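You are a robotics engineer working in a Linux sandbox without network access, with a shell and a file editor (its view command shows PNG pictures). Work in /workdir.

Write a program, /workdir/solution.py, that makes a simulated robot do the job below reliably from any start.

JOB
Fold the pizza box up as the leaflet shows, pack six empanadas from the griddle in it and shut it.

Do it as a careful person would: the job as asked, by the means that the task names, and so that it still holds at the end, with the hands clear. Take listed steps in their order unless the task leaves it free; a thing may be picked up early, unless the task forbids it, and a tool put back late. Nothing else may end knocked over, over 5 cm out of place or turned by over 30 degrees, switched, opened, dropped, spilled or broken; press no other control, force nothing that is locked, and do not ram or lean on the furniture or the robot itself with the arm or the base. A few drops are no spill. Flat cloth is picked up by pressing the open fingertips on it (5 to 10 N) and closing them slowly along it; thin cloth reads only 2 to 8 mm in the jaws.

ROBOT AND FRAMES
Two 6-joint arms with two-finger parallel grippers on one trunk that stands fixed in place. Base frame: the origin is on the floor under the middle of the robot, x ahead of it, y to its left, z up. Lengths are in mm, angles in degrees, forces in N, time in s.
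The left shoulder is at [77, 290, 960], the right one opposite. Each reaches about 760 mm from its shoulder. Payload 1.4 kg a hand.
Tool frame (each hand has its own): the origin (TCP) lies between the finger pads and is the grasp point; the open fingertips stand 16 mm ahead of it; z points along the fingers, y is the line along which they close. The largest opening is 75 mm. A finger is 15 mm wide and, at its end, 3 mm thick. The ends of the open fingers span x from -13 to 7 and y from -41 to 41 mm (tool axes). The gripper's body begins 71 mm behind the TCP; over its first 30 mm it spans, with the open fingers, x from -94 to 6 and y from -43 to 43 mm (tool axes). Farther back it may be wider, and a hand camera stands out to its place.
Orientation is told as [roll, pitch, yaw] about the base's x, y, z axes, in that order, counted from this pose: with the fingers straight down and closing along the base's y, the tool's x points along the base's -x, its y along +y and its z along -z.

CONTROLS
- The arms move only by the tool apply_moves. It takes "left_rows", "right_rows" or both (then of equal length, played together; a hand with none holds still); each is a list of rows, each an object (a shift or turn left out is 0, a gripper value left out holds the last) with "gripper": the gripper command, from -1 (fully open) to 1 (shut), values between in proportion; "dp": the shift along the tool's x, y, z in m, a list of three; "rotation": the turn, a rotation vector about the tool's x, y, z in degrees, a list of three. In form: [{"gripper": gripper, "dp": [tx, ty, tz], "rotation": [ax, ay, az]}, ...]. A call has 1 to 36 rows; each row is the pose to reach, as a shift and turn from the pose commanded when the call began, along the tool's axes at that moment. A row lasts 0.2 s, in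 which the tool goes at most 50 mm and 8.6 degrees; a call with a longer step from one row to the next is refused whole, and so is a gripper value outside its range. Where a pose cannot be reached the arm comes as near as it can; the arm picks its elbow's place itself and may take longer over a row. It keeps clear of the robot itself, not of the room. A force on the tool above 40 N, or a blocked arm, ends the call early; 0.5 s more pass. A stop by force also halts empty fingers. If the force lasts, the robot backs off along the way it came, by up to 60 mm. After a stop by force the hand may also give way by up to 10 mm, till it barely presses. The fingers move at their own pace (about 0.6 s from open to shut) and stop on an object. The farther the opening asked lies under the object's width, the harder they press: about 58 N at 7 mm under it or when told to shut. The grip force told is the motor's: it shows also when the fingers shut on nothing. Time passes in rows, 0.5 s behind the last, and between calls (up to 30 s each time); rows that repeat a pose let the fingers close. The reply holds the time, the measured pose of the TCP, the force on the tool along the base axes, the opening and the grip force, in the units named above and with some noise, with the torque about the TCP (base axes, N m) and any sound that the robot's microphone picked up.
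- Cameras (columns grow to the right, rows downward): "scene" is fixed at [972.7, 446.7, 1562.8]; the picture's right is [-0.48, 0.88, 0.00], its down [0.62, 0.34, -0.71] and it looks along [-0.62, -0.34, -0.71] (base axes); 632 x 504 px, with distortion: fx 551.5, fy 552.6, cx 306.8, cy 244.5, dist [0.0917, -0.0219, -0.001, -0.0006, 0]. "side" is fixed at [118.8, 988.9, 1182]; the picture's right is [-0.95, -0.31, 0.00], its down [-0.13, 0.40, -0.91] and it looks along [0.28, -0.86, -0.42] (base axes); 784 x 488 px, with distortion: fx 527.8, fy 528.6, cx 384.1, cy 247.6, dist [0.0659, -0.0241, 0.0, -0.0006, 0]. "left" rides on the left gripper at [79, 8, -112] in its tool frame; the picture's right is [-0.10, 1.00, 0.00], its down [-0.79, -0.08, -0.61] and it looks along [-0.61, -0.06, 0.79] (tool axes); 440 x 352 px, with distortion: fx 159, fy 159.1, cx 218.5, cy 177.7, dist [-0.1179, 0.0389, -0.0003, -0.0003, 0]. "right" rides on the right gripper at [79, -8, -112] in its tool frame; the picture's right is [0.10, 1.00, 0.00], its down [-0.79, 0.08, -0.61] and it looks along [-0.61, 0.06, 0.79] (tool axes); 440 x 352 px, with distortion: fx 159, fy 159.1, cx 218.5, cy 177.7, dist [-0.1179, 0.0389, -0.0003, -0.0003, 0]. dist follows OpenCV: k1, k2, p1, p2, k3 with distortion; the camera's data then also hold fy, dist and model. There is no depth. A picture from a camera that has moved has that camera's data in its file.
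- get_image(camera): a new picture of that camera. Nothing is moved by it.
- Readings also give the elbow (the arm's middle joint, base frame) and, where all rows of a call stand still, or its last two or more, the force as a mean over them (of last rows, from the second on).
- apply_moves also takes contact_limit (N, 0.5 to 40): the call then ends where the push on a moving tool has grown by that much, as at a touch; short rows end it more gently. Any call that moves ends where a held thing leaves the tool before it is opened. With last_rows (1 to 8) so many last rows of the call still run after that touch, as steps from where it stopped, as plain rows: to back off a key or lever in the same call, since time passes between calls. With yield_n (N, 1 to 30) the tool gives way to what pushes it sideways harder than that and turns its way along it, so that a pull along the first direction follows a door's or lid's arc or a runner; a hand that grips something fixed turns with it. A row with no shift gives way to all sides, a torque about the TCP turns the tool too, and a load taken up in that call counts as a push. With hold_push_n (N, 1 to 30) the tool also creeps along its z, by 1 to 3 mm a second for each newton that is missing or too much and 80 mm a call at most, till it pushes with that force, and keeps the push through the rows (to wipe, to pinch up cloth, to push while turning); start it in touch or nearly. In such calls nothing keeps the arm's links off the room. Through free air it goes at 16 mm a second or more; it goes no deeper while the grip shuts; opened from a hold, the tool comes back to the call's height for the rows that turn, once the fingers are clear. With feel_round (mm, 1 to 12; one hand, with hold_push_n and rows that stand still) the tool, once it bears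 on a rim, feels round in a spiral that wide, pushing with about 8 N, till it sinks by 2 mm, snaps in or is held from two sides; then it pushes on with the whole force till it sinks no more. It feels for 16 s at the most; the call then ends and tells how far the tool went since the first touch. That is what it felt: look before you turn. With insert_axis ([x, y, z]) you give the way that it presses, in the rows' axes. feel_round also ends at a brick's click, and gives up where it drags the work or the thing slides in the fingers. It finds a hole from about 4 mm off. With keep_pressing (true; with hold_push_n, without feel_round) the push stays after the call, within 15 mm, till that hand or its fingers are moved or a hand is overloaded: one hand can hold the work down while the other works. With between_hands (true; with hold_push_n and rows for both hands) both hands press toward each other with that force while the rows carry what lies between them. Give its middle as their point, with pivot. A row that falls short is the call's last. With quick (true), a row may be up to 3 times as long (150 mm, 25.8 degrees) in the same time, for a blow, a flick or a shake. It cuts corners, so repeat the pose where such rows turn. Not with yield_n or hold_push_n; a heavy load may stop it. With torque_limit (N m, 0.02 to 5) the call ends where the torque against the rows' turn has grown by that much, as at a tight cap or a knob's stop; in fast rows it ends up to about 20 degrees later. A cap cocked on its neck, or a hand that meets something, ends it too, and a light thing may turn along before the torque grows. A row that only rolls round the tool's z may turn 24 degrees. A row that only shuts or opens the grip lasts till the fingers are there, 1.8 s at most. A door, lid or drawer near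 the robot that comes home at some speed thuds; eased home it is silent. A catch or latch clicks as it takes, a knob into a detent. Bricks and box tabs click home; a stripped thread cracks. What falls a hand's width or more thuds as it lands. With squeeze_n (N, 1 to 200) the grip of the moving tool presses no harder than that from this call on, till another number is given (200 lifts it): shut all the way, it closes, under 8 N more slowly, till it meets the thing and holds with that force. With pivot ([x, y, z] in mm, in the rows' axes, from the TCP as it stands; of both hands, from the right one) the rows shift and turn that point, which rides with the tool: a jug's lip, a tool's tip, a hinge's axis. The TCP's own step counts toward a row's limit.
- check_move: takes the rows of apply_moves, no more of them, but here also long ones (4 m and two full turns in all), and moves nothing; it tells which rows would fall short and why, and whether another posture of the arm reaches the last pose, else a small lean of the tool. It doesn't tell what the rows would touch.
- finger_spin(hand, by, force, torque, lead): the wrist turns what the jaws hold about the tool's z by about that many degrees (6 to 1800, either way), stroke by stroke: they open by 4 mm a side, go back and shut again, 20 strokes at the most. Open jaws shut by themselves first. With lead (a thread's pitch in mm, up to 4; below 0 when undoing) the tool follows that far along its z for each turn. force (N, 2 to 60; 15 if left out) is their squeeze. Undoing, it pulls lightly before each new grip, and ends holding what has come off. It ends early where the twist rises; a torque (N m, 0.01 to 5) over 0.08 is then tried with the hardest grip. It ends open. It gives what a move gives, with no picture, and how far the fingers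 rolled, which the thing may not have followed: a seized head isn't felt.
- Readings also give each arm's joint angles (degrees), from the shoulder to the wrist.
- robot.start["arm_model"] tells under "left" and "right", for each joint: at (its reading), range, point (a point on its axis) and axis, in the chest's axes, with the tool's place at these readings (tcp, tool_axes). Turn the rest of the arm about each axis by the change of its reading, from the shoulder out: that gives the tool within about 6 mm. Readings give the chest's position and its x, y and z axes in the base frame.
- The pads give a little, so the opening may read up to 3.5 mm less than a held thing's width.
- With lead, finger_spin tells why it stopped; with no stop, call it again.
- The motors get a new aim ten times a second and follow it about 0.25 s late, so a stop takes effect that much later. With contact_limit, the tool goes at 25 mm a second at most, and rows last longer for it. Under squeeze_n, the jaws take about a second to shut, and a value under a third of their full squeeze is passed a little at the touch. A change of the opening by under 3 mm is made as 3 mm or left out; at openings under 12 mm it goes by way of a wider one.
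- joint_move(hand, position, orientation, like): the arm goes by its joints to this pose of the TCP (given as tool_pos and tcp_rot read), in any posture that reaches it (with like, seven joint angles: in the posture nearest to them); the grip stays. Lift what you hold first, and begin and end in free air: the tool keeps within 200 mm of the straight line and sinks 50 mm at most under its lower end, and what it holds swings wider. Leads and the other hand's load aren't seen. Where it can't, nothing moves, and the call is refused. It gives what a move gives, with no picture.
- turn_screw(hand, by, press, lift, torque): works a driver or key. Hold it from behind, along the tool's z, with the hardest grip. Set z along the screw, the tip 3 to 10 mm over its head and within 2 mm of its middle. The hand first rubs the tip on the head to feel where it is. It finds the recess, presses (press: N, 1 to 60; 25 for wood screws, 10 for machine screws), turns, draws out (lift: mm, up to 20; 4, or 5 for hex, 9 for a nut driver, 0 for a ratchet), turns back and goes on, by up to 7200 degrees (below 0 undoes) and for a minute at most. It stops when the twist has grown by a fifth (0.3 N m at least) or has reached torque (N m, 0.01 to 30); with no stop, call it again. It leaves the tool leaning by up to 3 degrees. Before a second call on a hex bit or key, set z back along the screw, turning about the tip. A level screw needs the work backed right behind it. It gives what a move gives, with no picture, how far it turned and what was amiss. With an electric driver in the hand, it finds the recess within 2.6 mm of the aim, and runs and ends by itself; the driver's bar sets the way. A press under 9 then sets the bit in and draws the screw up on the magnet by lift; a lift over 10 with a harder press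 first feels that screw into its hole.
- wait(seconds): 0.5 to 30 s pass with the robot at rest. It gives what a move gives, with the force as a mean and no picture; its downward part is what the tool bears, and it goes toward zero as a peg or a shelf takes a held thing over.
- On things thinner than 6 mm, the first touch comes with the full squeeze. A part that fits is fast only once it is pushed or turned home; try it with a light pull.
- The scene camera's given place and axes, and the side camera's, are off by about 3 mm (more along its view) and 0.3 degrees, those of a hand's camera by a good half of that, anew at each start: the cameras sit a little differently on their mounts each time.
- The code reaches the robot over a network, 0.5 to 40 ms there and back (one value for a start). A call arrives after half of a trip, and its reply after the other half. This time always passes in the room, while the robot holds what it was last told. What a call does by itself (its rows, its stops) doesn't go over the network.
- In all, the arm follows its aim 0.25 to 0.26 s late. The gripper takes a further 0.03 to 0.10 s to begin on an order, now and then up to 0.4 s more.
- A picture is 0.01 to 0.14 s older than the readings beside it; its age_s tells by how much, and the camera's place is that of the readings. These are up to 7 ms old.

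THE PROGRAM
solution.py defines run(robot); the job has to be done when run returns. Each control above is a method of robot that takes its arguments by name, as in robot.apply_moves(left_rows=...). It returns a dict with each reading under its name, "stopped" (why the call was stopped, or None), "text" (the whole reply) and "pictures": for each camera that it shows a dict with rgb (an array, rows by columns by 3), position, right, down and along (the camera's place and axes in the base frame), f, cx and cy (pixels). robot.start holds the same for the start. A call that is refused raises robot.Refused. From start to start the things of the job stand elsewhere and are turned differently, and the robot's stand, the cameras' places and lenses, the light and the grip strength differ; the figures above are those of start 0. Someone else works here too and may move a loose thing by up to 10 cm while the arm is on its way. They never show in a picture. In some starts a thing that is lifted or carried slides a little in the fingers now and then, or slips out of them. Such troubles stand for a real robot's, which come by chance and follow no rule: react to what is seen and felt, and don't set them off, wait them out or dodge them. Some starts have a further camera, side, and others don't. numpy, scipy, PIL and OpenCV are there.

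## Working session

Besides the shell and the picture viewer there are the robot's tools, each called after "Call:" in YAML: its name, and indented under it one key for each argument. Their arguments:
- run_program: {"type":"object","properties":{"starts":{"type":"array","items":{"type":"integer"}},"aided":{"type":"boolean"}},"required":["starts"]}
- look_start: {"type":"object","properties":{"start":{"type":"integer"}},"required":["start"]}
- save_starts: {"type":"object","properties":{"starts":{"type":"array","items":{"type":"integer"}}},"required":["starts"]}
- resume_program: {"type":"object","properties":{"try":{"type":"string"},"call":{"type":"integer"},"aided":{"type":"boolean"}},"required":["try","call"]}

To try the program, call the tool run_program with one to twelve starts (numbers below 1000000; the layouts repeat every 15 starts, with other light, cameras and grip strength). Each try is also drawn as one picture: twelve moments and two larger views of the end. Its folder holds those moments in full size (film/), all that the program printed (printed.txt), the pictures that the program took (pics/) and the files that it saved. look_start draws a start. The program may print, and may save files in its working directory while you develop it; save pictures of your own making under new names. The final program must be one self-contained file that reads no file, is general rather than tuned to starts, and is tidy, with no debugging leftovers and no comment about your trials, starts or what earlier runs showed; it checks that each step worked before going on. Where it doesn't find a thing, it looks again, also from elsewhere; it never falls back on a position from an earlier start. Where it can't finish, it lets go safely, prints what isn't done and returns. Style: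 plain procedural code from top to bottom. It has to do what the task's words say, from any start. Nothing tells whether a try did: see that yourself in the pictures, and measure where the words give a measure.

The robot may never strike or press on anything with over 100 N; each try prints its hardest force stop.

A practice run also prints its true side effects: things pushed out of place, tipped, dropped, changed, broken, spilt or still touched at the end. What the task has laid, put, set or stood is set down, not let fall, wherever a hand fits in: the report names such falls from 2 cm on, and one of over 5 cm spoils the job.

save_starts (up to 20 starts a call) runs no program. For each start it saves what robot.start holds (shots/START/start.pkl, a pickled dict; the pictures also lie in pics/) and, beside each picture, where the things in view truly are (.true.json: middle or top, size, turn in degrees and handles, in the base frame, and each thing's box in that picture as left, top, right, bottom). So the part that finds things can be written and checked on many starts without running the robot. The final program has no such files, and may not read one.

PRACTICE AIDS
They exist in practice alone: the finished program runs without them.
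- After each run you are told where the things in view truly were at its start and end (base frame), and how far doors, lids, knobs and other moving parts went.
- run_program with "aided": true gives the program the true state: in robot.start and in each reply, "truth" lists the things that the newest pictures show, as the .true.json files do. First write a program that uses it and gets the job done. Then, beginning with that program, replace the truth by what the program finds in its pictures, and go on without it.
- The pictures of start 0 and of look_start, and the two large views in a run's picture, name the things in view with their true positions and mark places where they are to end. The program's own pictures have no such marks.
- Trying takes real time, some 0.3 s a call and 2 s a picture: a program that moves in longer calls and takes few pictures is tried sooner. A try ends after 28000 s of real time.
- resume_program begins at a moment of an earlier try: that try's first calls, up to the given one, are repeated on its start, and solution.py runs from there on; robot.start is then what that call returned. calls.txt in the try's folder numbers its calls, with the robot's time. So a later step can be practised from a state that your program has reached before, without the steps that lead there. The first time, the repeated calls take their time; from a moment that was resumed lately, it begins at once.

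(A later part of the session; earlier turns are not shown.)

Call:
run_program:
  starts: [3,5,6,7,10,12]
  aided: true

```text
start 3: the program ran to its end; ended at 283 s after 191 calls; force stops 1, the hardest at 40 N; side effects: none; picture: runs/101_start3/film.png
truly, at the start (base frame, mm): pizza box middle [389.0, 212.0, 741.0], turned -5.0 degrees; empanada middle [567.0, -209.0, 757.0], turned -8.0 degrees; pizza box inside top [389.0, 213.0, 743.0], turned -5.0 degrees; empanada middle [574.0, -132.0, 757.0], turned -1.0 degrees; empanada middle [369.0, -112.0, 757.0], turned -2.0 degrees; empanada middle [472.0, -122.0, 757.0], turned -9.0 degrees; empanada middle [464.0, -199.0, 757.0], turned 0.0 degrees; empanada middle [362.0, -189.0, 757.0], turned -11.0 degrees; griddle middle [468.0, -162.0, 745.0], turned -96.0 degrees; pizza box left front ear middle [251.0, 97.0, 741.0], turned to -0.0 degrees (shut 90.0, open 0.0); pizza box wall top middle [374.0, 56.0, 741.0], turned to -0.0 degrees (shut 90.0, open 0.0); pizza box front wall middle [377.0, 85.0, 741.0], turned to -0.0 degrees (shut 90.0, open 0.0); sponge middle [310.0, -540.0, 836.0], turned 0.0 degrees; pizza box inner wall middle [372.0, 28.0, 741.0], turned to 0.0 degrees (shut 90.0, open 0.0); pizza box left side middle [262.0, 224.0, 741.0], turned to 0.0 degrees (shut 90.0, open 0.0); pizza box right front ear middle [504.0, 73.0, 741.0], turned to -0.0 degrees (shut 90.0, open 0.0)
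truly, at the end (base frame, mm): pizza box middle [386.0, 191.0, 742.0], turned -6.0 degrees; empanada middle [567.0, -209.0, 757.0], turned -8.0 degrees; pizza box inside top [386.0, 192.0, 743.0], turned -6.0 degrees; empanada middle [574.0, -132.0, 757.0], turned -1.0 degrees; empanada middle [369.0, -112.0, 757.0], turned -2.0 degrees; empanada middle [472.0, -122.0, 757.0], turned -9.0 degrees; empanada middle [464.0, -199.0, 757.0], turned 0.0 degrees; empanada middle [362.0, -189.0, 757.0], turned -11.0 degrees; pizza box lid flap middle [426.0, 555.0, 742.0], turned to 0.1 degrees (shut 90.0, open 0.0); pizza box lid middle [413.0, 438.0, 741.0], turned to 0.0 degrees (shut 90.0, open 0.0); pizza box left lid wing middle [297.0, 455.0, 742.0], turned to 0.1 degrees (shut 90.0, open 0.0); pizza box right lid wing middle [530.0, 429.0, 742.0], turned to 1.7 degrees (shut 90.0, open 0.0); sponge middle [310.0, -540.0, 836.0], turned 0.0 degrees; pizza box back wall middle [400.0, 317.0, 742.0], turned to -0.0 degrees (shut 90.0, open 0.0); pastry ball middle [310.0, -670.0, 836.0], turned 83.0 degrees; pizza box left back ear middle [274.0, 331.0, 742.0], turned to 0.0 degrees (shut 90.0, open 0.0)
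truly, parts that move: pizza box left front ear turns from 90 (shut) to 0 (open) degrees: -0 at the start, -0 to 0.1 on the way, 0.1 at the end; pizza box wall top turns from 90 (shut) to 0 (open) degrees: -0 at the start, -0 to -0 on the way, -0 at the end; pizza box front wall turns from 90 (shut) to 0 (open) degrees: -0 at the start, -0 to 0.4 on the way, 0.2 at the end; pizza box inner wall turns from 90 (shut) to 0 (open) degrees: 0 at the start, 0 to 0 on the way, 0 at the end; pizza box left side turns from 90 (shut) to 0 (open) degrees: 0 at the start, 0 to 0.1 on the way, 0 at the end; pizza box right front ear turns from 90 (shut) to 0 (open) degrees: -0 at the start, -0 to -0 on the way, 0 at the end; pizza box right side turns from 90 (shut) to 0 (open) degrees: 0 at the start, 0 to 0.7 on the way, 0 at the end; pizza box back wall turns from 90 (shut) to 0 (open) degrees: -0 at the start, -0 to 0.1 on the way, -0 at the end

start 5: the program ran to its end; ended at 221 s after 147 calls; force stops 0; side effects: none; picture: runs/101_start5/film.png
truly, at the start (base frame, mm): pizza box middle [398.0, 165.0, 741.0], turned -4.0 degrees; empanada middle [352.0, -120.0, 757.0], turned 154.0 degrees; pizza box inside top [398.0, 167.0, 743.0], turned -4.0 degrees; empanada middle [507.0, -276.0, 757.0], turned 160.0 degrees; empanada middle [446.0, -163.0, 757.0], turned 162.0 degrees; empanada middle [539.0, -205.0, 757.0], turned 151.0 degrees; empanada middle [413.0, -234.0, 757.0], turned 153.0 degrees; empanada middle [320.0, -191.0, 757.0], turned 161.0 degrees; pizza box left front ear middle [261.0, 48.0, 741.0], turned to -0.0 degrees (shut 90.0, open 0.0); pizza box front wall middle [388.0, 38.0, 741.0], turned to -0.0 degrees (shut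 90.0, open 0.0); pizza box left side middle [271.0, 175.0, 741.0], turned to 0.0 degrees (shut 90.0, open 0.0); pizza box wall top middle [385.0, 9.0, 741.0], turned to -0.0 degrees (shut 90.0, open 0.0); pizza box inner wall middle [383.0, -19.0, 741.0], turned to -0.0 degrees (shut 90.0, open 0.0); griddle middle [430.0, -197.0, 745.0], turned 66.0 degrees; pizza box right front ear middle [514.0, 28.0, 741.0], turned to -0.0 degrees (shut 90.0, open 0.0); pizza box left back ear middle [281.0, 301.0, 741.0], turned to 0.0 degrees (shut 90.0, open 0.0)
truly, at the end (base frame, mm): pizza box middle [396.0, 160.0, 742.0], turned -3.0 degrees; empanada middle [352.0, -120.0, 757.0], turned 154.0 degrees; pizza box inside top [396.0, 161.0, 743.0], turned -3.0 degrees; empanada middle [507.0, -276.0, 757.0], turned 160.0 degrees; empanada middle [446.0, -163.0, 757.0], turned 162.0 degrees; empanada middle [539.0, -205.0, 757.0], turned 151.0 degrees; empanada middle [413.0, -234.0, 757.0], turned 153.0 degrees; empanada middle [320.0, -191.0, 757.0], turned 161.0 degrees; pizza box lid flap middle [416.0, 525.0, 746.0], turned to 13.0 degrees (shut 90.0, open 0.0); pizza box lid middle [409.0, 409.0, 741.0], turned to 0.0 degrees (shut 90.0, open 0.0); pizza box left lid wing middle [293.0, 418.0, 747.0], turned to 14.8 degrees (shut 90.0, open 0.0); pizza box right lid wing middle [527.0, 406.0, 742.0], turned to 0.5 degrees (shut 90.0, open 0.0); sponge middle [210.0, -540.0, 836.0], turned 0.0 degrees; pizza box back wall middle [403.0, 287.0, 741.0], turned to -0.0 degrees (shut 90.0, open 0.0); pastry ball middle [280.0, -670.0, 836.0], turned 41.0 degrees; pastry ball middle [210.0, -670.0, 836.0], turned 83.0 degrees
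truly, parts that move: pizza box left front ear turns from 90 (shut) to 0 (open) degrees: -0 at the start, -0 to 0.1 on the way, 0.1 at the end; pizza box front wall turns from 90 (shut) to 0 (open) degrees: -0 at the start, -0 to 0.1 on the way, 0 at the end; pizza box left side turns from 90 (shut) to 0 (open) degrees: 0 at the start, 0 to 0.4 on the way, 0 at the end; pizza box wall top turns from 90 (shut) to 0 (open) degrees: -0 at the start, -0 to -0 on the way, 0 at the end; pizza box inner wall turns from 90 (shut) to 0 (open) degrees: -0 at the start, -0 to -0 on the way, -0 at the end; pizza box right front ear turns from 90 (shut) to 0 (open) degrees: -0 at the start, -0 to -0 on the way, 0 at the end; pizza box left back ear turns from 90 (shut) to 0 (open) degrees: 0 at the start, 0 to 0.1 on the way, 0.1 at the end; pizza box right side turns from 90 (shut) to 0 (open) degrees: 0 at the start, 0 to 12.3 on the way, 12.3 at the end

start 6: the program ran to its end; ended at 229 s after 150 calls; force stops 1, the hardest at 40 N; side effects: none; picture: runs/101_start6/film.png
truly, at the start (base frame, mm): pizza box middle [408.0, 156.0, 741.0], turned 8.0 degrees; empanada middle [358.0, -203.0, 757.0], turned -6.0 degrees; pizza box inside top [408.0, 158.0, 743.0], turned 8.0 degrees; empanada middle [460.0, -205.0, 757.0], turned 5.0 degrees; empanada middle [359.0, -125.0, 757.0], turned 3.0 degrees; empanada middle [563.0, -207.0, 757.0], turned -3.0 degrees; empanada middle [462.0, -127.0, 757.0], turned -4.0 degrees; empanada middle [565.0, -129.0, 757.0], turned 4.0 degrees; pizza box left side middle [283.0, 138.0, 741.0], turned to 0.0 degrees (shut 90.0, open 0.0); pizza box left front ear middle [301.0, 12.0, 741.0], turned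 to -0.0 degrees (shut 90.0, open 0.0); pizza box front wall middle [427.0, 30.0, 741.0], turned to -0.0 degrees (shut 90.0, open 0.0); pizza box wall top middle [431.0, 2.0, 741.0], turned to -0.0 degrees (shut 90.0, open 0.0); pizza box inner wall middle [435.0, -27.0, 741.0], turned to 0.0 degrees (shut 90.0, open 0.0); pizza box left back ear middle [265.0, 263.0, 741.0], turned to 0.0 degrees (shut 90.0, open 0.0); pizza box back wall middle [390.0, 282.0, 741.0], turned to -0.0 degrees (shut 90.0, open 0.0); griddle middle [461.0, -168.0, 745.0], turned -91.0 degrees
truly, at the end (base frame, mm): pizza box middle [412.0, 141.0, 742.0], turned 6.0 degrees; empanada middle [358.0, -203.0, 757.0], turned -6.0 degrees; pizza box inside top [412.0, 143.0, 743.0], turned 6.0 degrees; empanada middle [460.0, -205.0, 757.0], turned 5.0 degrees; empanada middle [359.0, -125.0, 757.0], turned 3.0 degrees; empanada middle [563.0, -207.0, 757.0], turned -3.0 degrees; empanada middle [462.0, -127.0, 757.0], turned -4.0 degrees; empanada middle [565.0, -129.0, 757.0], turned 4.0 degrees; pizza box lid flap middle [374.0, 505.0, 747.0], turned to 14.8 degrees (shut 90.0, open 0.0); pizza box lid middle [386.0, 389.0, 741.0], turned to 0.0 degrees (shut 90.0, open 0.0); sponge middle [310.0, -540.0, 836.0], turned 0.0 degrees; pizza box left lid wing middle [270.0, 380.0, 746.0], turned to 13.0 degrees (shut 90.0, open 0.0); pizza box right lid wing middle [502.0, 405.0, 742.0], turned to 0.1 degrees (shut 90.0, open 0.0); pizza box back wall middle [399.0, 268.0, 742.0], turned to -0.0 degrees (shut 90.0, open 0.0); pastry ball middle [310.0, -670.0, 836.0], turned 83.0 degrees; pizza box left back ear middle [273.0, 254.0, 747.0], turned to 0.1 degrees (shut 90.0, open 0.0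)
truly, parts that move: pizza box left side turns from 90 (shut) to 0 (open) degrees: 0 at the start, 0 to 12.7 on the way, 12.6 at the end; pizza box left front ear turns from 90 (shut) to 0 (open) degrees: -0 at the start, -0 to 0.1 on the way, 0.1 at the end; pizza box front wall turns from 90 (shut) to 0 (open) degrees: -0 at the start, -0 to 0.1 on the way, 0.1 at the end; pizza box wall top turns from 90 (shut) to 0 (open) degrees: -0 at the start, -0 to -0 on the way, -0 at the end; pizza box inner wall turns from 90 (shut) to 0 (open) degrees: 0 at the start, 0 to 0 on the way, 0 at the end; pizza box left back ear turns from 90 (shut) to 0 (open) degrees: 0 at the start, 0 to 0.1 on the way, 0.1 at the end; pizza box back wall turns from 90 (shut) to 0 (open) degrees: -0 at the start, -0.1 to 0.1 on the way, -0 at the end; pizza box right side turns from 90 (shut) to 0 (open) degrees: 0 at the start, 0 to 17.2 on the way, 17.2 at the end

start 7: the program ran to its end; ended at 275 s after 177 calls; force stops 0; side effects: none; picture: runs/101_start7/film.png
truly, at the start (base frame, mm): pizza box middle [421.0, 233.0, 741.0], turned -3.0 degrees; empanada middle [461.0, -321.0, 757.0], turned 119.0 degrees; pizza box inside top [422.0, 235.0, 743.0], turned -3.0 degrees; empanada middle [375.0, -134.0, 757.0], turned 120.0 degrees; empanada middle [445.0, -101.0, 757.0], turned 113.0 degrees; empanada middle [532.0, -288.0, 757.0], turned 110.0 degrees; empanada middle [489.0, -195.0, 757.0], turned 121.0 degrees; empanada middle [418.0, -228.0, 757.0], turned 112.0 degrees; griddle middle [455.0, -211.0, 745.0], turned 25.0 degrees; pizza box left front ear middle [287.0, 113.0, 741.0], turned to -0.0 degrees (shut 90.0, open 0.0); pizza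 box wall top middle [412.0, 77.0, 741.0], turned to -0.0 degrees (shut 90.0, open 0.0); pizza box front wall middle [414.0, 106.0, 741.0], turned to -0.0 degrees (shut 90.0, open 0.0); pizza box inner wall middle [410.0, 49.0, 741.0], turned to -0.0 degrees (shut 90.0, open 0.0); pizza box left side middle [295.0, 241.0, 741.0], turned to 0.0 degrees (shut 90.0, open 0.0); sponge middle [310.0, -540.0, 836.0], turned 0.0 degrees; pizza box right front ear middle [541.0, 98.0, 741.0], turned to -0.0 degrees (shut 90.0, open 0.0)
truly, at the end (base frame, mm): pizza box middle [405.0, 192.0, 742.0], turned -1.0 degrees; empanada middle [461.0, -321.0, 757.0], turned 119.0 degrees; pizza box inside top [405.0, 194.0, 743.0], turned -1.0 degrees; empanada middle [375.0, -134.0, 757.0], turned 120.0 degrees; empanada middle [445.0, -101.0, 757.0], turned 113.0 degrees; empanada middle [532.0, -288.0, 757.0], turned 110.0 degrees; empanada middle [489.0, -195.0, 757.0], turned 121.0 degrees; empanada middle [418.0, -228.0, 757.0], turned 112.0 degrees; pizza box lid flap middle [413.0, 558.0, 746.0], turned to 13.0 degrees (shut 90.0, open 0.0); pizza box lid middle [410.0, 441.0, 741.0], turned to 0.0 degrees (shut 90.0, open 0.0); pizza box left lid wing middle [293.0, 447.0, 742.0], turned to 0.1 degrees (shut 90.0, open 0.0); pizza box right lid wing middle [528.0, 442.0, 742.0], turned to 0.1 degrees (shut 90.0, open 0.0); sponge middle [310.0, -540.0, 836.0], turned 0.0 degrees; pizza box back wall middle [408.0, 319.0, 742.0], turned to -0.0 degrees (shut 90.0, open 0.0); pastry ball middle [310.0, -670.0, 836.0], turned 83.0 degrees; pizza box left back ear middle [281.0, 321.0, 742.0], turned to 0.0 degrees (shut 90.0, open 0.0)
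truly, parts that move: pizza box left front ear turns from 90 (shut) to 0 (open) degrees: -0 at the start, -0 to -0 on the way, 0 at the end; pizza box wall top turns from 90 (shut) to 0 (open) degrees: -0 at the start, -0 to -0 on the way, -0 at the end; pizza box front wall turns from 90 (shut) to 0 (open) degrees: -0 at the start, -0 to 0.1 on the way, 0.1 at the end; pizza box inner wall turns from 90 (shut) to 0 (open) degrees: -0 at the start, -0 to -0 on the way, 0 at the end; pizza box left side turns from 90 (shut) to 0 (open) degrees: 0 at the start, 0 to 0.6 on the way, 0 at the end; pizza box right front ear turns from 90 (shut) to 0 (open) degrees: -0 at the start, -0 to -0 on the way, 0 at the end; pizza box back wall turns from 90 (shut) to 0 (open) degrees: -0 at the start, -0.1 to -0 on the way, -0 at the end; pizza box right side turns from 90 (shut) to 0 (open) degrees: 0 at the start, 0 to 15.1 on the way, 15.1 at the end

start 10: the program ran to its end; ended at 266 s after 173 calls; force stops 0; side effects: none; picture: runs/101_start10/film.png
truly, at the start (base frame, mm): pizza box middle [428.0, 163.0, 741.0], turned -3.0 degrees; empanada middle [453.0, -306.0, 757.0], turned -1.0 degrees; pizza box inside top [428.0, 165.0, 743.0], turned -3.0 degrees; empanada middle [448.0, -228.0, 757.0], turned 8.0 degrees; empanada middle [551.0, -221.0, 757.0], turned 1.0 degrees; empanada middle [659.0, -293.0, 757.0], turned 2.0 degrees; empanada middle [556.0, -299.0, 757.0], turned 10.0 degrees; empanada middle [654.0, -215.0, 757.0], turned 9.0 degrees; sponge middle [310.0, -590.0, 836.0], turned 0.0 degrees; pastry ball middle [310.0, -720.0, 836.0], turned 83.0 degrees; pastry ball middle [380.0, -720.0, 836.0], turned 41.0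 degrees; pizza box left front ear middle [296.0, 42.0, 741.0], turned to -0.0 degrees (shut 90.0, open 0.0); pestle middle [190.0, -800.0, 890.0], turned 0.0 degrees; kitchen scale middle [70.0, -650.0, 829.0], turned 180.0 degrees; pizza box left side middle [301.0, 169.0, 741.0], turned to 0.0 degrees (shut 90.0, open 0.0); pizza box front wall middle [422.0, 36.0, 741.0], turned to -0.0 degrees (shut 90.0, open 0.0)
truly, at the end (base frame, mm): pizza box middle [396.0, 161.0, 742.0], turned 1.0 degrees; empanada middle [453.0, -306.0, 757.0], turned -1.0 degrees; pizza box inside top [396.0, 163.0, 743.0], turned 1.0 degrees; empanada middle [448.0, -228.0, 757.0], turned 8.0 degrees; empanada middle [551.0, -221.0, 757.0], turned 1.0 degrees; empanada middle [659.0, -293.0, 757.0], turned 2.0 degrees; empanada middle [556.0, -299.0, 757.0], turned 10.0 degrees; empanada middle [654.0, -215.0, 757.0], turned 9.0 degrees; pizza box lid flap middle [391.0, 527.0, 747.0], turned to 13.8 degrees (shut 90.0, open 0.0); pizza box lid middle [392.0, 410.0, 741.0], turned to 0.0 degrees (shut 90.0, open 0.0); pizza box right lid wing middle [510.0, 416.0, 742.0], turned to 0.6 degrees (shut 90.0, open 0.0); pizza box left lid wing middle [275.0, 412.0, 742.0], turned to 0.3 degrees (shut 90.0, open 0.0); sponge middle [310.0, -590.0, 836.0], turned 0.0 degrees; pizza box back wall middle [394.0, 288.0, 742.0], turned to -0.0 degrees (shut 90.0, open 0.0); pizza box right back ear middle [520.0, 290.0, 749.0], turned to 0.0 degrees (shut 90.0, open 0.0); pizza box left back ear middle [267.0, 286.0, 742.0], turned to 0.1 degrees (shut 90.0, open 0.0)
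truly, parts that move: pizza box left front ear turns from 90 (shut) to 0 (open) degrees: -0 at the start, -0 to -0 on the way, 0 at the end; pizza box left side turns from 90 (shut) to 0 (open) degrees: 0 at the start, 0 to 0.5 on the way, 0 at the end; pizza box front wall turns from 90 (shut) to 0 (open) degrees: -0 at the start, -0 to 0.3 on the way, 0.3 at the end; pizza box wall top turns from 90 (shut) to 0 (open) degrees: -0 at the start, -0 to -0 on the way, -0 at the end; pizza box inner wall turns from 90 (shut) to 0 (open) degrees: 0 at the start, 0 to 0 on the way, 0 at the end; kitchen scale tare button slides from 0 (shut) to 2 (open) mm: -0 at the start, -0 to -0 on the way, -0 at the end; pizza box back wall turns from 90 (shut) to 0 (open) degrees: -0 at the start, -0.1 to 0.1 on the way, -0 at the end; pizza box right side turns from 90 (shut) to 0 (open) degrees: 0 at the start, 0 to 37 on the way, 16.8 at the end

start 12: the program ran to its end; ended at 173 s after 91 calls; force stops 0; side effects: none; picture: runs/101_start12/film.png
truly, at the start (base frame, mm): pizza box middle [374.0, 173.0, 741.0], turned -11.0 degrees; empanada middle [382.0, -110.0, 757.0], turned -2.0 degrees; pizza box inside top [375.0, 175.0, 743.0], turned -11.0 degrees; empanada middle [279.0, -112.0, 757.0], turned 5.0 degrees; empanada middle [486.0, -187.0, 757.0], turned -1.0 degrees; empanada middle [485.0, -109.0, 757.0], turned 6.0 degrees; empanada middle [280.0, -190.0, 757.0], turned -4.0 degrees; empanada middle [383.0, -188.0, 757.0], turned 7.0 degrees; pizza box left front ear middle [225.0, 72.0, 741.0], turned to -0.0 degrees (shut 90.0, open 0.0); pizza box front wall middle [350.0, 48.0, 741.0], turned to -0.0 degrees (shut 90.0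, open 0.0); pizza box wall top middle [345.0, 20.0, 741.0], turned to -0.0 degrees (shut 90.0, open 0.0); pizza box inner wall middle [339.0, -8.0, 741.0], turned to 0.0 degrees (shut 90.0, open 0.0); pizza box left side middle [249.0, 197.0, 741.0], turned to 0.0 degrees (shut 90.0, open 0.0); griddle middle [382.0, -151.0, 745.0], turned -89.0 degrees; pizza box right front ear middle [475.0, 24.0, 741.0], turned to -0.0 degrees (shut 90.0, open 0.0); pizza box right side middle [499.0, 149.0, 741.0], turned to 0.0 degrees (shut 90.0, open 0.0)
truly, at the end (base frame, mm): pizza box middle [388.0, 167.0, 742.0], turned -9.0 degrees; empanada middle [382.0, -110.0, 757.0], turned -2.0 degrees; pizza box inside top [389.0, 169.0, 743.0], turned -9.0 degrees; empanada middle [279.0, -112.0, 757.0], turned 5.0 degrees; empanada middle [486.0, -187.0, 757.0], turned -1.0 degrees; empanada middle [485.0, -109.0, 757.0], turned 6.0 degrees; empanada middle [280.0, -190.0, 757.0], turned -4.0 degrees; empanada middle [383.0, -188.0, 757.0], turned 7.0 degrees; pizza box back wall middle [409.0, 293.0, 742.0], turned to -0.0 degrees (shut 90.0, open 0.0); pizza box lid middle [428.0, 413.0, 741.0], turned to 0.0 degrees (shut 90.0, open 0.0); pizza box left back ear middle [283.0, 312.0, 742.0], turned to 0.0 degrees (shut 90.0, open 0.0); sponge middle [260.0, -540.0, 836.0], turned 0.0 degrees; pizza box left lid wing middle [313.0, 435.0, 742.0], turned to 0.0 degrees (shut 90.0, open 0.0); pizza box right back ear middle [534.0, 272.0, 742.0], turned to 0.0 degrees (shut 90.0, open 0.0); pizza box right lid wing middle [544.0, 398.0, 742.0], turned to 0.0 degrees (shut 90.0, open 0.0); pizza box left side middle [263.0, 187.0, 742.0], turned to 0.0 degrees (shut 90.0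, open 0.0)
truly, parts that move: pizza box left front ear turns from 90 (shut) to 0 (open) degrees: -0 at the start, -0 to -0 on the way, -0 at the end; pizza box front wall turns from 90 (shut) to 0 (open) degrees: -0 at the start, -0 to -0 on the way, 0 at the end; pizza box wall top turns from 90 (shut) to 0 (open) degrees: -0 at the start, -0 to -0 on the way, -0 at the end; pizza box inner wall turns from 90 (shut) to 0 (open) degrees: 0 at the start, 0 to 0 on the way, 0 at the end; pizza box left side turns from 90 (shut) to 0 (open) degrees: 0 at the start, 0 to 0 on the way, 0 at the end; pizza box right front ear turns from 90 (shut) to 0 (open) degrees: -0 at the start, -0 to -0 on the way, -0 at the end; pizza box right side turns from 90 (shut) to 0 (open) degrees: 0 at the start, 0 to 0 on the way, 0 at the end; pizza box back wall turns from 90 (shut) to 0 (open) degrees: -0 at the start, -0 to -0 on the way, -0 at the end
FAILED the box could not be slid to its place
```

```bash
cd /workdir; cat runs/101*/log.txt | grep ^RES | sort; cat runs/101*/log.txt | grep '^!!' | cut -c1-90| sort | uniq -c; grep -A5 '== drag' runs/101*/log.txt | grep -v -- '-\.' | cut -c16-150 | head -30
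```

```text
RES F16 LF 15 x 410>410
RES F16 LW 0 0 0 x 399>393
RES F16 LW 0 0 0 x 410>405
RES F16 LW 2 15 x 397>396
RES F16 RS 10 ! 17 x 406>397
RES F16 RW 0 0 2 x 382>384
RES F8 LF 13 x 398>397
RES F8 LF 13 x 408>409
RES F8 LF 14 x 395>395
RES F8 LS 13 x 396>400
RES F8 LW ! 0 ! 0 ! 0 x 383>383
RES F8 RS 0 5 15 x 415>411
RES F8 RS 12 x 398>397
RES F8 RS 8 17 x 411>403
RES P1 LF 0 0 0 x 385>382
RES P1 LS 0 0 0 x 397>401
RES P1 LS 0 0 0 x 402>403
RES P1 LS 1 0 0 x 409>411
RES P1 RS ! 1 0 0 x 385>377
RES P1 RW 0 0 0 x 400>395
RES P2 LS 0 0 0 x 376>380
RES P2 LW 3 11 13 x 395>409
RES P2 RW 0 0 0 x 402>397
RES P2 RW 0 0 0 x 413>411
RES P2 RW 0 0 1 x 404>400
      3 !! out of reach of the left arm
      1 !! stopped in row 13 (left hand): the force on the tool passed its limit at 40 N (the read
      1 !! stopped in row 8 (left hand): the force on the tool passed its limit at 40 N (the readi
      1 !!!! the box could not be slid to its place
0/log.txt:== drag [400. 170.   2.] 
0/log.txt-27 bring_to/drag:869 l[-49,50,1][-50,125,1] F[5,0,42] w75/0 
0/log.txt-28 bring_to/drag:870 l[-74,54,1][-80,129,2] F[90,-5,-22] w75/0 box=(413,165,741,-2,0)
0/log.txt-29 bring_to/drag:872 l[-76,54,89][-83,128,89] F[-16,1,-70] w75/0 box=(413,165,742,-2,0)

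2/log.txt:== drag [400. 170.   2.] 
2/log.txt-29 bring_to/drag:869 l[-1,40,2][-6,114,2] F[4,0,45] w75/0 
2/log.txt-30 bring_to/drag:870 l[21,38,2][1,110,2] F[-35,-1,-8] w75/0 box=(383,169,741,-10,0)
2/log.txt-31 bring_to/drag:872 l[20,38,90][-1,109,90] F[-1,0,-60] w75/0 box=(383,169,742,-10,0)

2/log.txt:== drag [400. 170.   2.] 
2/log.txt-37 bring_to/drag:869 l[-9,43,2][-14,118,2] F[6,-1,45] w75/0 box=(383,169,741,-10,0)
2/log.txt-38 bring_to/drag:870 l[7,43,2][-12,115,2] F[-10,0,-10] w75/0 box=(385,168,741,-10,0)
2/log.txt-39 bring_to/drag:872 l[6,42,90][-15,114,90] F[-10,-1,-63] w75/0 box=(385,168,742,-10,0)

2/log.txt:== drag [400. 170.   2.] 
2/log.txt-45 bring_to/drag:869 l[-12,44,1][-17,118,2] F[5,0,45] w75/0 box=(385,168,741,-10,0)
2/log.txt-46 bring_to/drag:870 l[1,45,2][-17,118,2] F[-4,-1,-11] w75/0 box=(390,166,741,-9,0)
2/log.txt-47 bring_to/drag:872 l[-2,45,90][-22,117,90] F[-1,-2,-62] w75/0 box=(390,166,742,-9,0)

2/log.txt:== drag [400. 170.   2.] 
2/log.txt-53 bring_to/drag:869 l[-16,44,1][-21,119,1] F[2,0,45] w75/0 box=(390,166,741,-9,0)
2/log.txt-54 bring_to/drag:870 l[-21,45,2][-40,117,2] F[14,0,-13] w75/0 box=(388,166,741,-9,0)
2/log.txt-55 bring_to/drag:872 l[-24,44,90][-43,117,90] F[30,1,-63] w75/0 box=(388,166,742,-9,0)

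2/log.txt:== drag [400. 170.   2.] 
2/log.txt-61 bring_to/drag:869 l[-15,45,1][-19,120,1] F[5,-1,45] w75/0 box=(388,166,741,-9,0)
2/log.txt-62 bring_to/drag:870 l[-15,49,1][-33,122,2] F[6,-2,-12] w75/0 
2/log.txt-63 bring_to/drag:872 l[-17,48,90][-36,120,90] F[25,3,-62] w75/0 box=(388,166,742,-9,0)
```

```bash
cd /workdir; ls; wc -l src/*.py; cat src/c_motion.py
```

```text
__pycache__
build
dev
dry
ed.py
lg
main.py
pics
runs
shots
sm
solution.py
src
start0
  200 src/a_model.py
  333 src/b_sight.py
  141 src/c_motion.py
  140 src/d_survey.py
  248 src/e_flaps.py
  203 src/f_front.py
   10 src/g_lid.py
    6 src/z_run.py
 1281 total

# ---------------------------------------------------------------- moving

def at(tip, R, w=None, finger=0, ask=None, push=(0, 0, 0), other=(0, 0, 0)):
    """A waypoint in the box frame: this finger's tip (0: the middle) at opening w, bearing on what
    it touches with push, and the other finger with other. ask is the opening ordered, if not w."""
    return dict(tip=np.array(tip, float), R=R, w=w, finger=finger, ask=w if ask is None else ask,
                push=np.array(push, float), other=np.array(other, float))


def landing(way):
    """Waypoints that come down slowly onto this one, so that the touch is no blow."""
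    return [dict(way, tip=way['tip'] + height * UP, push=0 * UP, other=0 * UP) for height in (15, 8, 4, 1, -2)] + [way]


def joints_for(hand, way):
    """The joint readings at a waypoint, and the lag that makes its forces."""
    c, B = box_frame()
    R = B @ way['R']
    near, far = (R @ [0, s * way['finger'] * (way['w'] or 0) / 2, TIP] for s in (1, -1))
    q = inverse(hand, *reading_for(hand, c + B @ way['tip'] - near, R))
    push, other = B @ way['push'], B @ way['other']
    return q, lag_for(hand, q, push + other, (np.cross(near, push) + np.cross(far, other)) / 1000)


def reaches(hand, *ways, spare=2):
    return all(room(joints_for(hand, way)[0]) > spare for way in ways)


def aim_at(hand, way, extra):
    q, lag = joints_for(hand, way)
    if room(q) < -4:
        raise Trouble('out of reach of the %s arm' % hand)
    lag = lag + extra
    lag *= min(1, MOST_LAG / max(abs(lag).max(), 1e-6))
    return (*forward(hand, np.clip(q + lag, LOW, HIGH)), way['ask'])


def in_steps(start, aims, step, turn):
    rows, (p0, R0) = [], start
    for p, R, ask in aims:
        swing = turn_of(R0.T @ R)
        n = int(max(1, np.ceil(np.linalg.norm(p - p0) / step), np.ceil(np.linalg.norm(swing) / turn)))
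        rows += [(p0 + (p - p0) * i / n, R0 @ turned(swing * i / n), ask) for i in range(1, n + 1)]
        p0, R0 = p, R
    return rows


def row_from(start, p, R, ask):
    row = dict(dp=(start[1].T @ (p - start[0]) / 1000).tolist(), rotation=turn_of(start[1].T @ R).tolist())
    if ask is not None:
        row['gripper'] = float(np.clip(1 - ask / 37.5, -1, 1))
    return row


def call(control, **arguments):
    """Use a control of the robot. Returns why it stopped early, if it did."""
    try:
        reply = S['reply'] = getattr(S['robot'], control)(**arguments)
    except S['robot'].Refused as refusal:
        return 'refused: %s' % refusal
    S['clicks'] += sum(line.count('click') for line in reply['text'].split('\n') if 'heard' in line)
    return reply['stopped'] or ('a move fell short' if 'out of reach' in reply['text'] else None)


def take_aim(hand, p, R):
    """A stop leaves it unknown where a loaded hand is aimed, so give it its aim outright."""
    angles = Rotation.from_matrix(R @ FINGERS_DOWN).as_euler('xyz', degrees=True)
    for _ in range(3):
        if not call('joint_move', hand=hand, position=p.tolist(), orientation=angles.tolist(),
                    like=S['reply'][hand + '_joint angles']):
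            S['aim'][hand] = p, R
            return
    S['aim'][hand] = read_pose(hand)


def play(aims, step=30, turn=7, may_slip=True, **options):
    """Drive the hands through their aims. Card that slips from the pads stops a call: carry on."""
    paths = {hand: in_steps(S['aim'][hand], aims[hand], step, turn) for hand in aims}
    count, done, slips = max(map(len, paths.values())), 0, 0
    paths = {hand: path + path[-1:] * (count - len(path)) for hand, path in paths.items()}
    while done < count:
        rows = {hand + '_rows': [row_from(S['aim'][hand], *row) for row in path[done:done + 36]]
                for hand, path in paths.items()}
        stopped = call('apply_moves', **rows, **options)
        if not stopped:
            done = min(count, done + 36)
            S['aim'].update({hand: path[done - 1][:2] for hand, path in paths.items()})
        elif 'left the tool' in stopped and may_slip and slips < 8:
            row = re.search(r'row (\d+)', stopped)
            slips, done = slips + 1, min(count, done + (int(row.group(1)) if row else 36)) - 1
            for hand in sorted(HANDS, key=paths.__contains__):
                take_aim(hand, *(paths[hand][done][:2] if hand in paths else S['aim'][hand]))
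        else:
            S['aim'].update({hand: read_pose(hand) for hand in HANDS})
            raise Trouble(stopped)


def move(hand, *ways, **options):
    play({hand: [aim_at(hand, way, 0) for way in ways]}, **options)


def press_on(hand, way, gain=.5, **options):
    """Move against a load of unknown size, adding the lag that earlier such moves have left."""
    play({hand: [aim_at(hand, way, S['lag'])]}, **options)
    behind = joints_for(hand, way)[0] - inverse(hand, *read_pose(hand))
    S['lag'] = np.clip(S['lag'] + gain * behind, -MOST_LAG, MOST_LAG)
    return tip_of(hand, way['finger']) - way['tip']


def dwell(seconds):
    call('wait', seconds=seconds)


def travel(hand, way, **options):
    """Go straight through free air, turning the hand the way round that its joints allow."""
    p0, R0 = S['aim'][hand]
    p1, R1, ask = aim_at(hand, way, 0)
    q0, q1, aims = inverse(hand, p0, R0), inverse(hand, p1, R1), []
    n = int(max(1, np.ceil(np.linalg.norm(p1 - p0) / 40), np.ceil(abs(q1 - q0).max() / 6.5)))
    for s in np.arange(1, n + 1) / n:
        q = inverse(hand, p0 + (p1 - p0) * s, forward(hand, q0 + (q1 - q0) * s)[1])
        aims.append((*forward(hand, np.clip(q, LOW, HIGH)), ask))
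    play({hand: aims + aims[-1:]}, step=48, turn=8.4, **options)


def in_room(p, R, w=None, **more):
    """A waypoint given in the base frame."""
    return at(to_box(np.array(p, float)), box_frame()[1].T @ R, w, **more)


def leaning(hand, tip, lean, heading):
    """Tool axes in the box frame, the fingers leaning away from the shoulder to reach farther."""
    d = np.array(tip, float) - to_box(SHOULDER[hand])
    away = atan(d[1], d[0])
    return rz(away) @ ry(-lean) @ rz(heading - away) @ FINGERS_DOWN


def park(hand):
    travel(hand, in_room((270, -SIGN[hand] * 450, S['x'][2] + 230), ori(0, 0, -10), 75))
```

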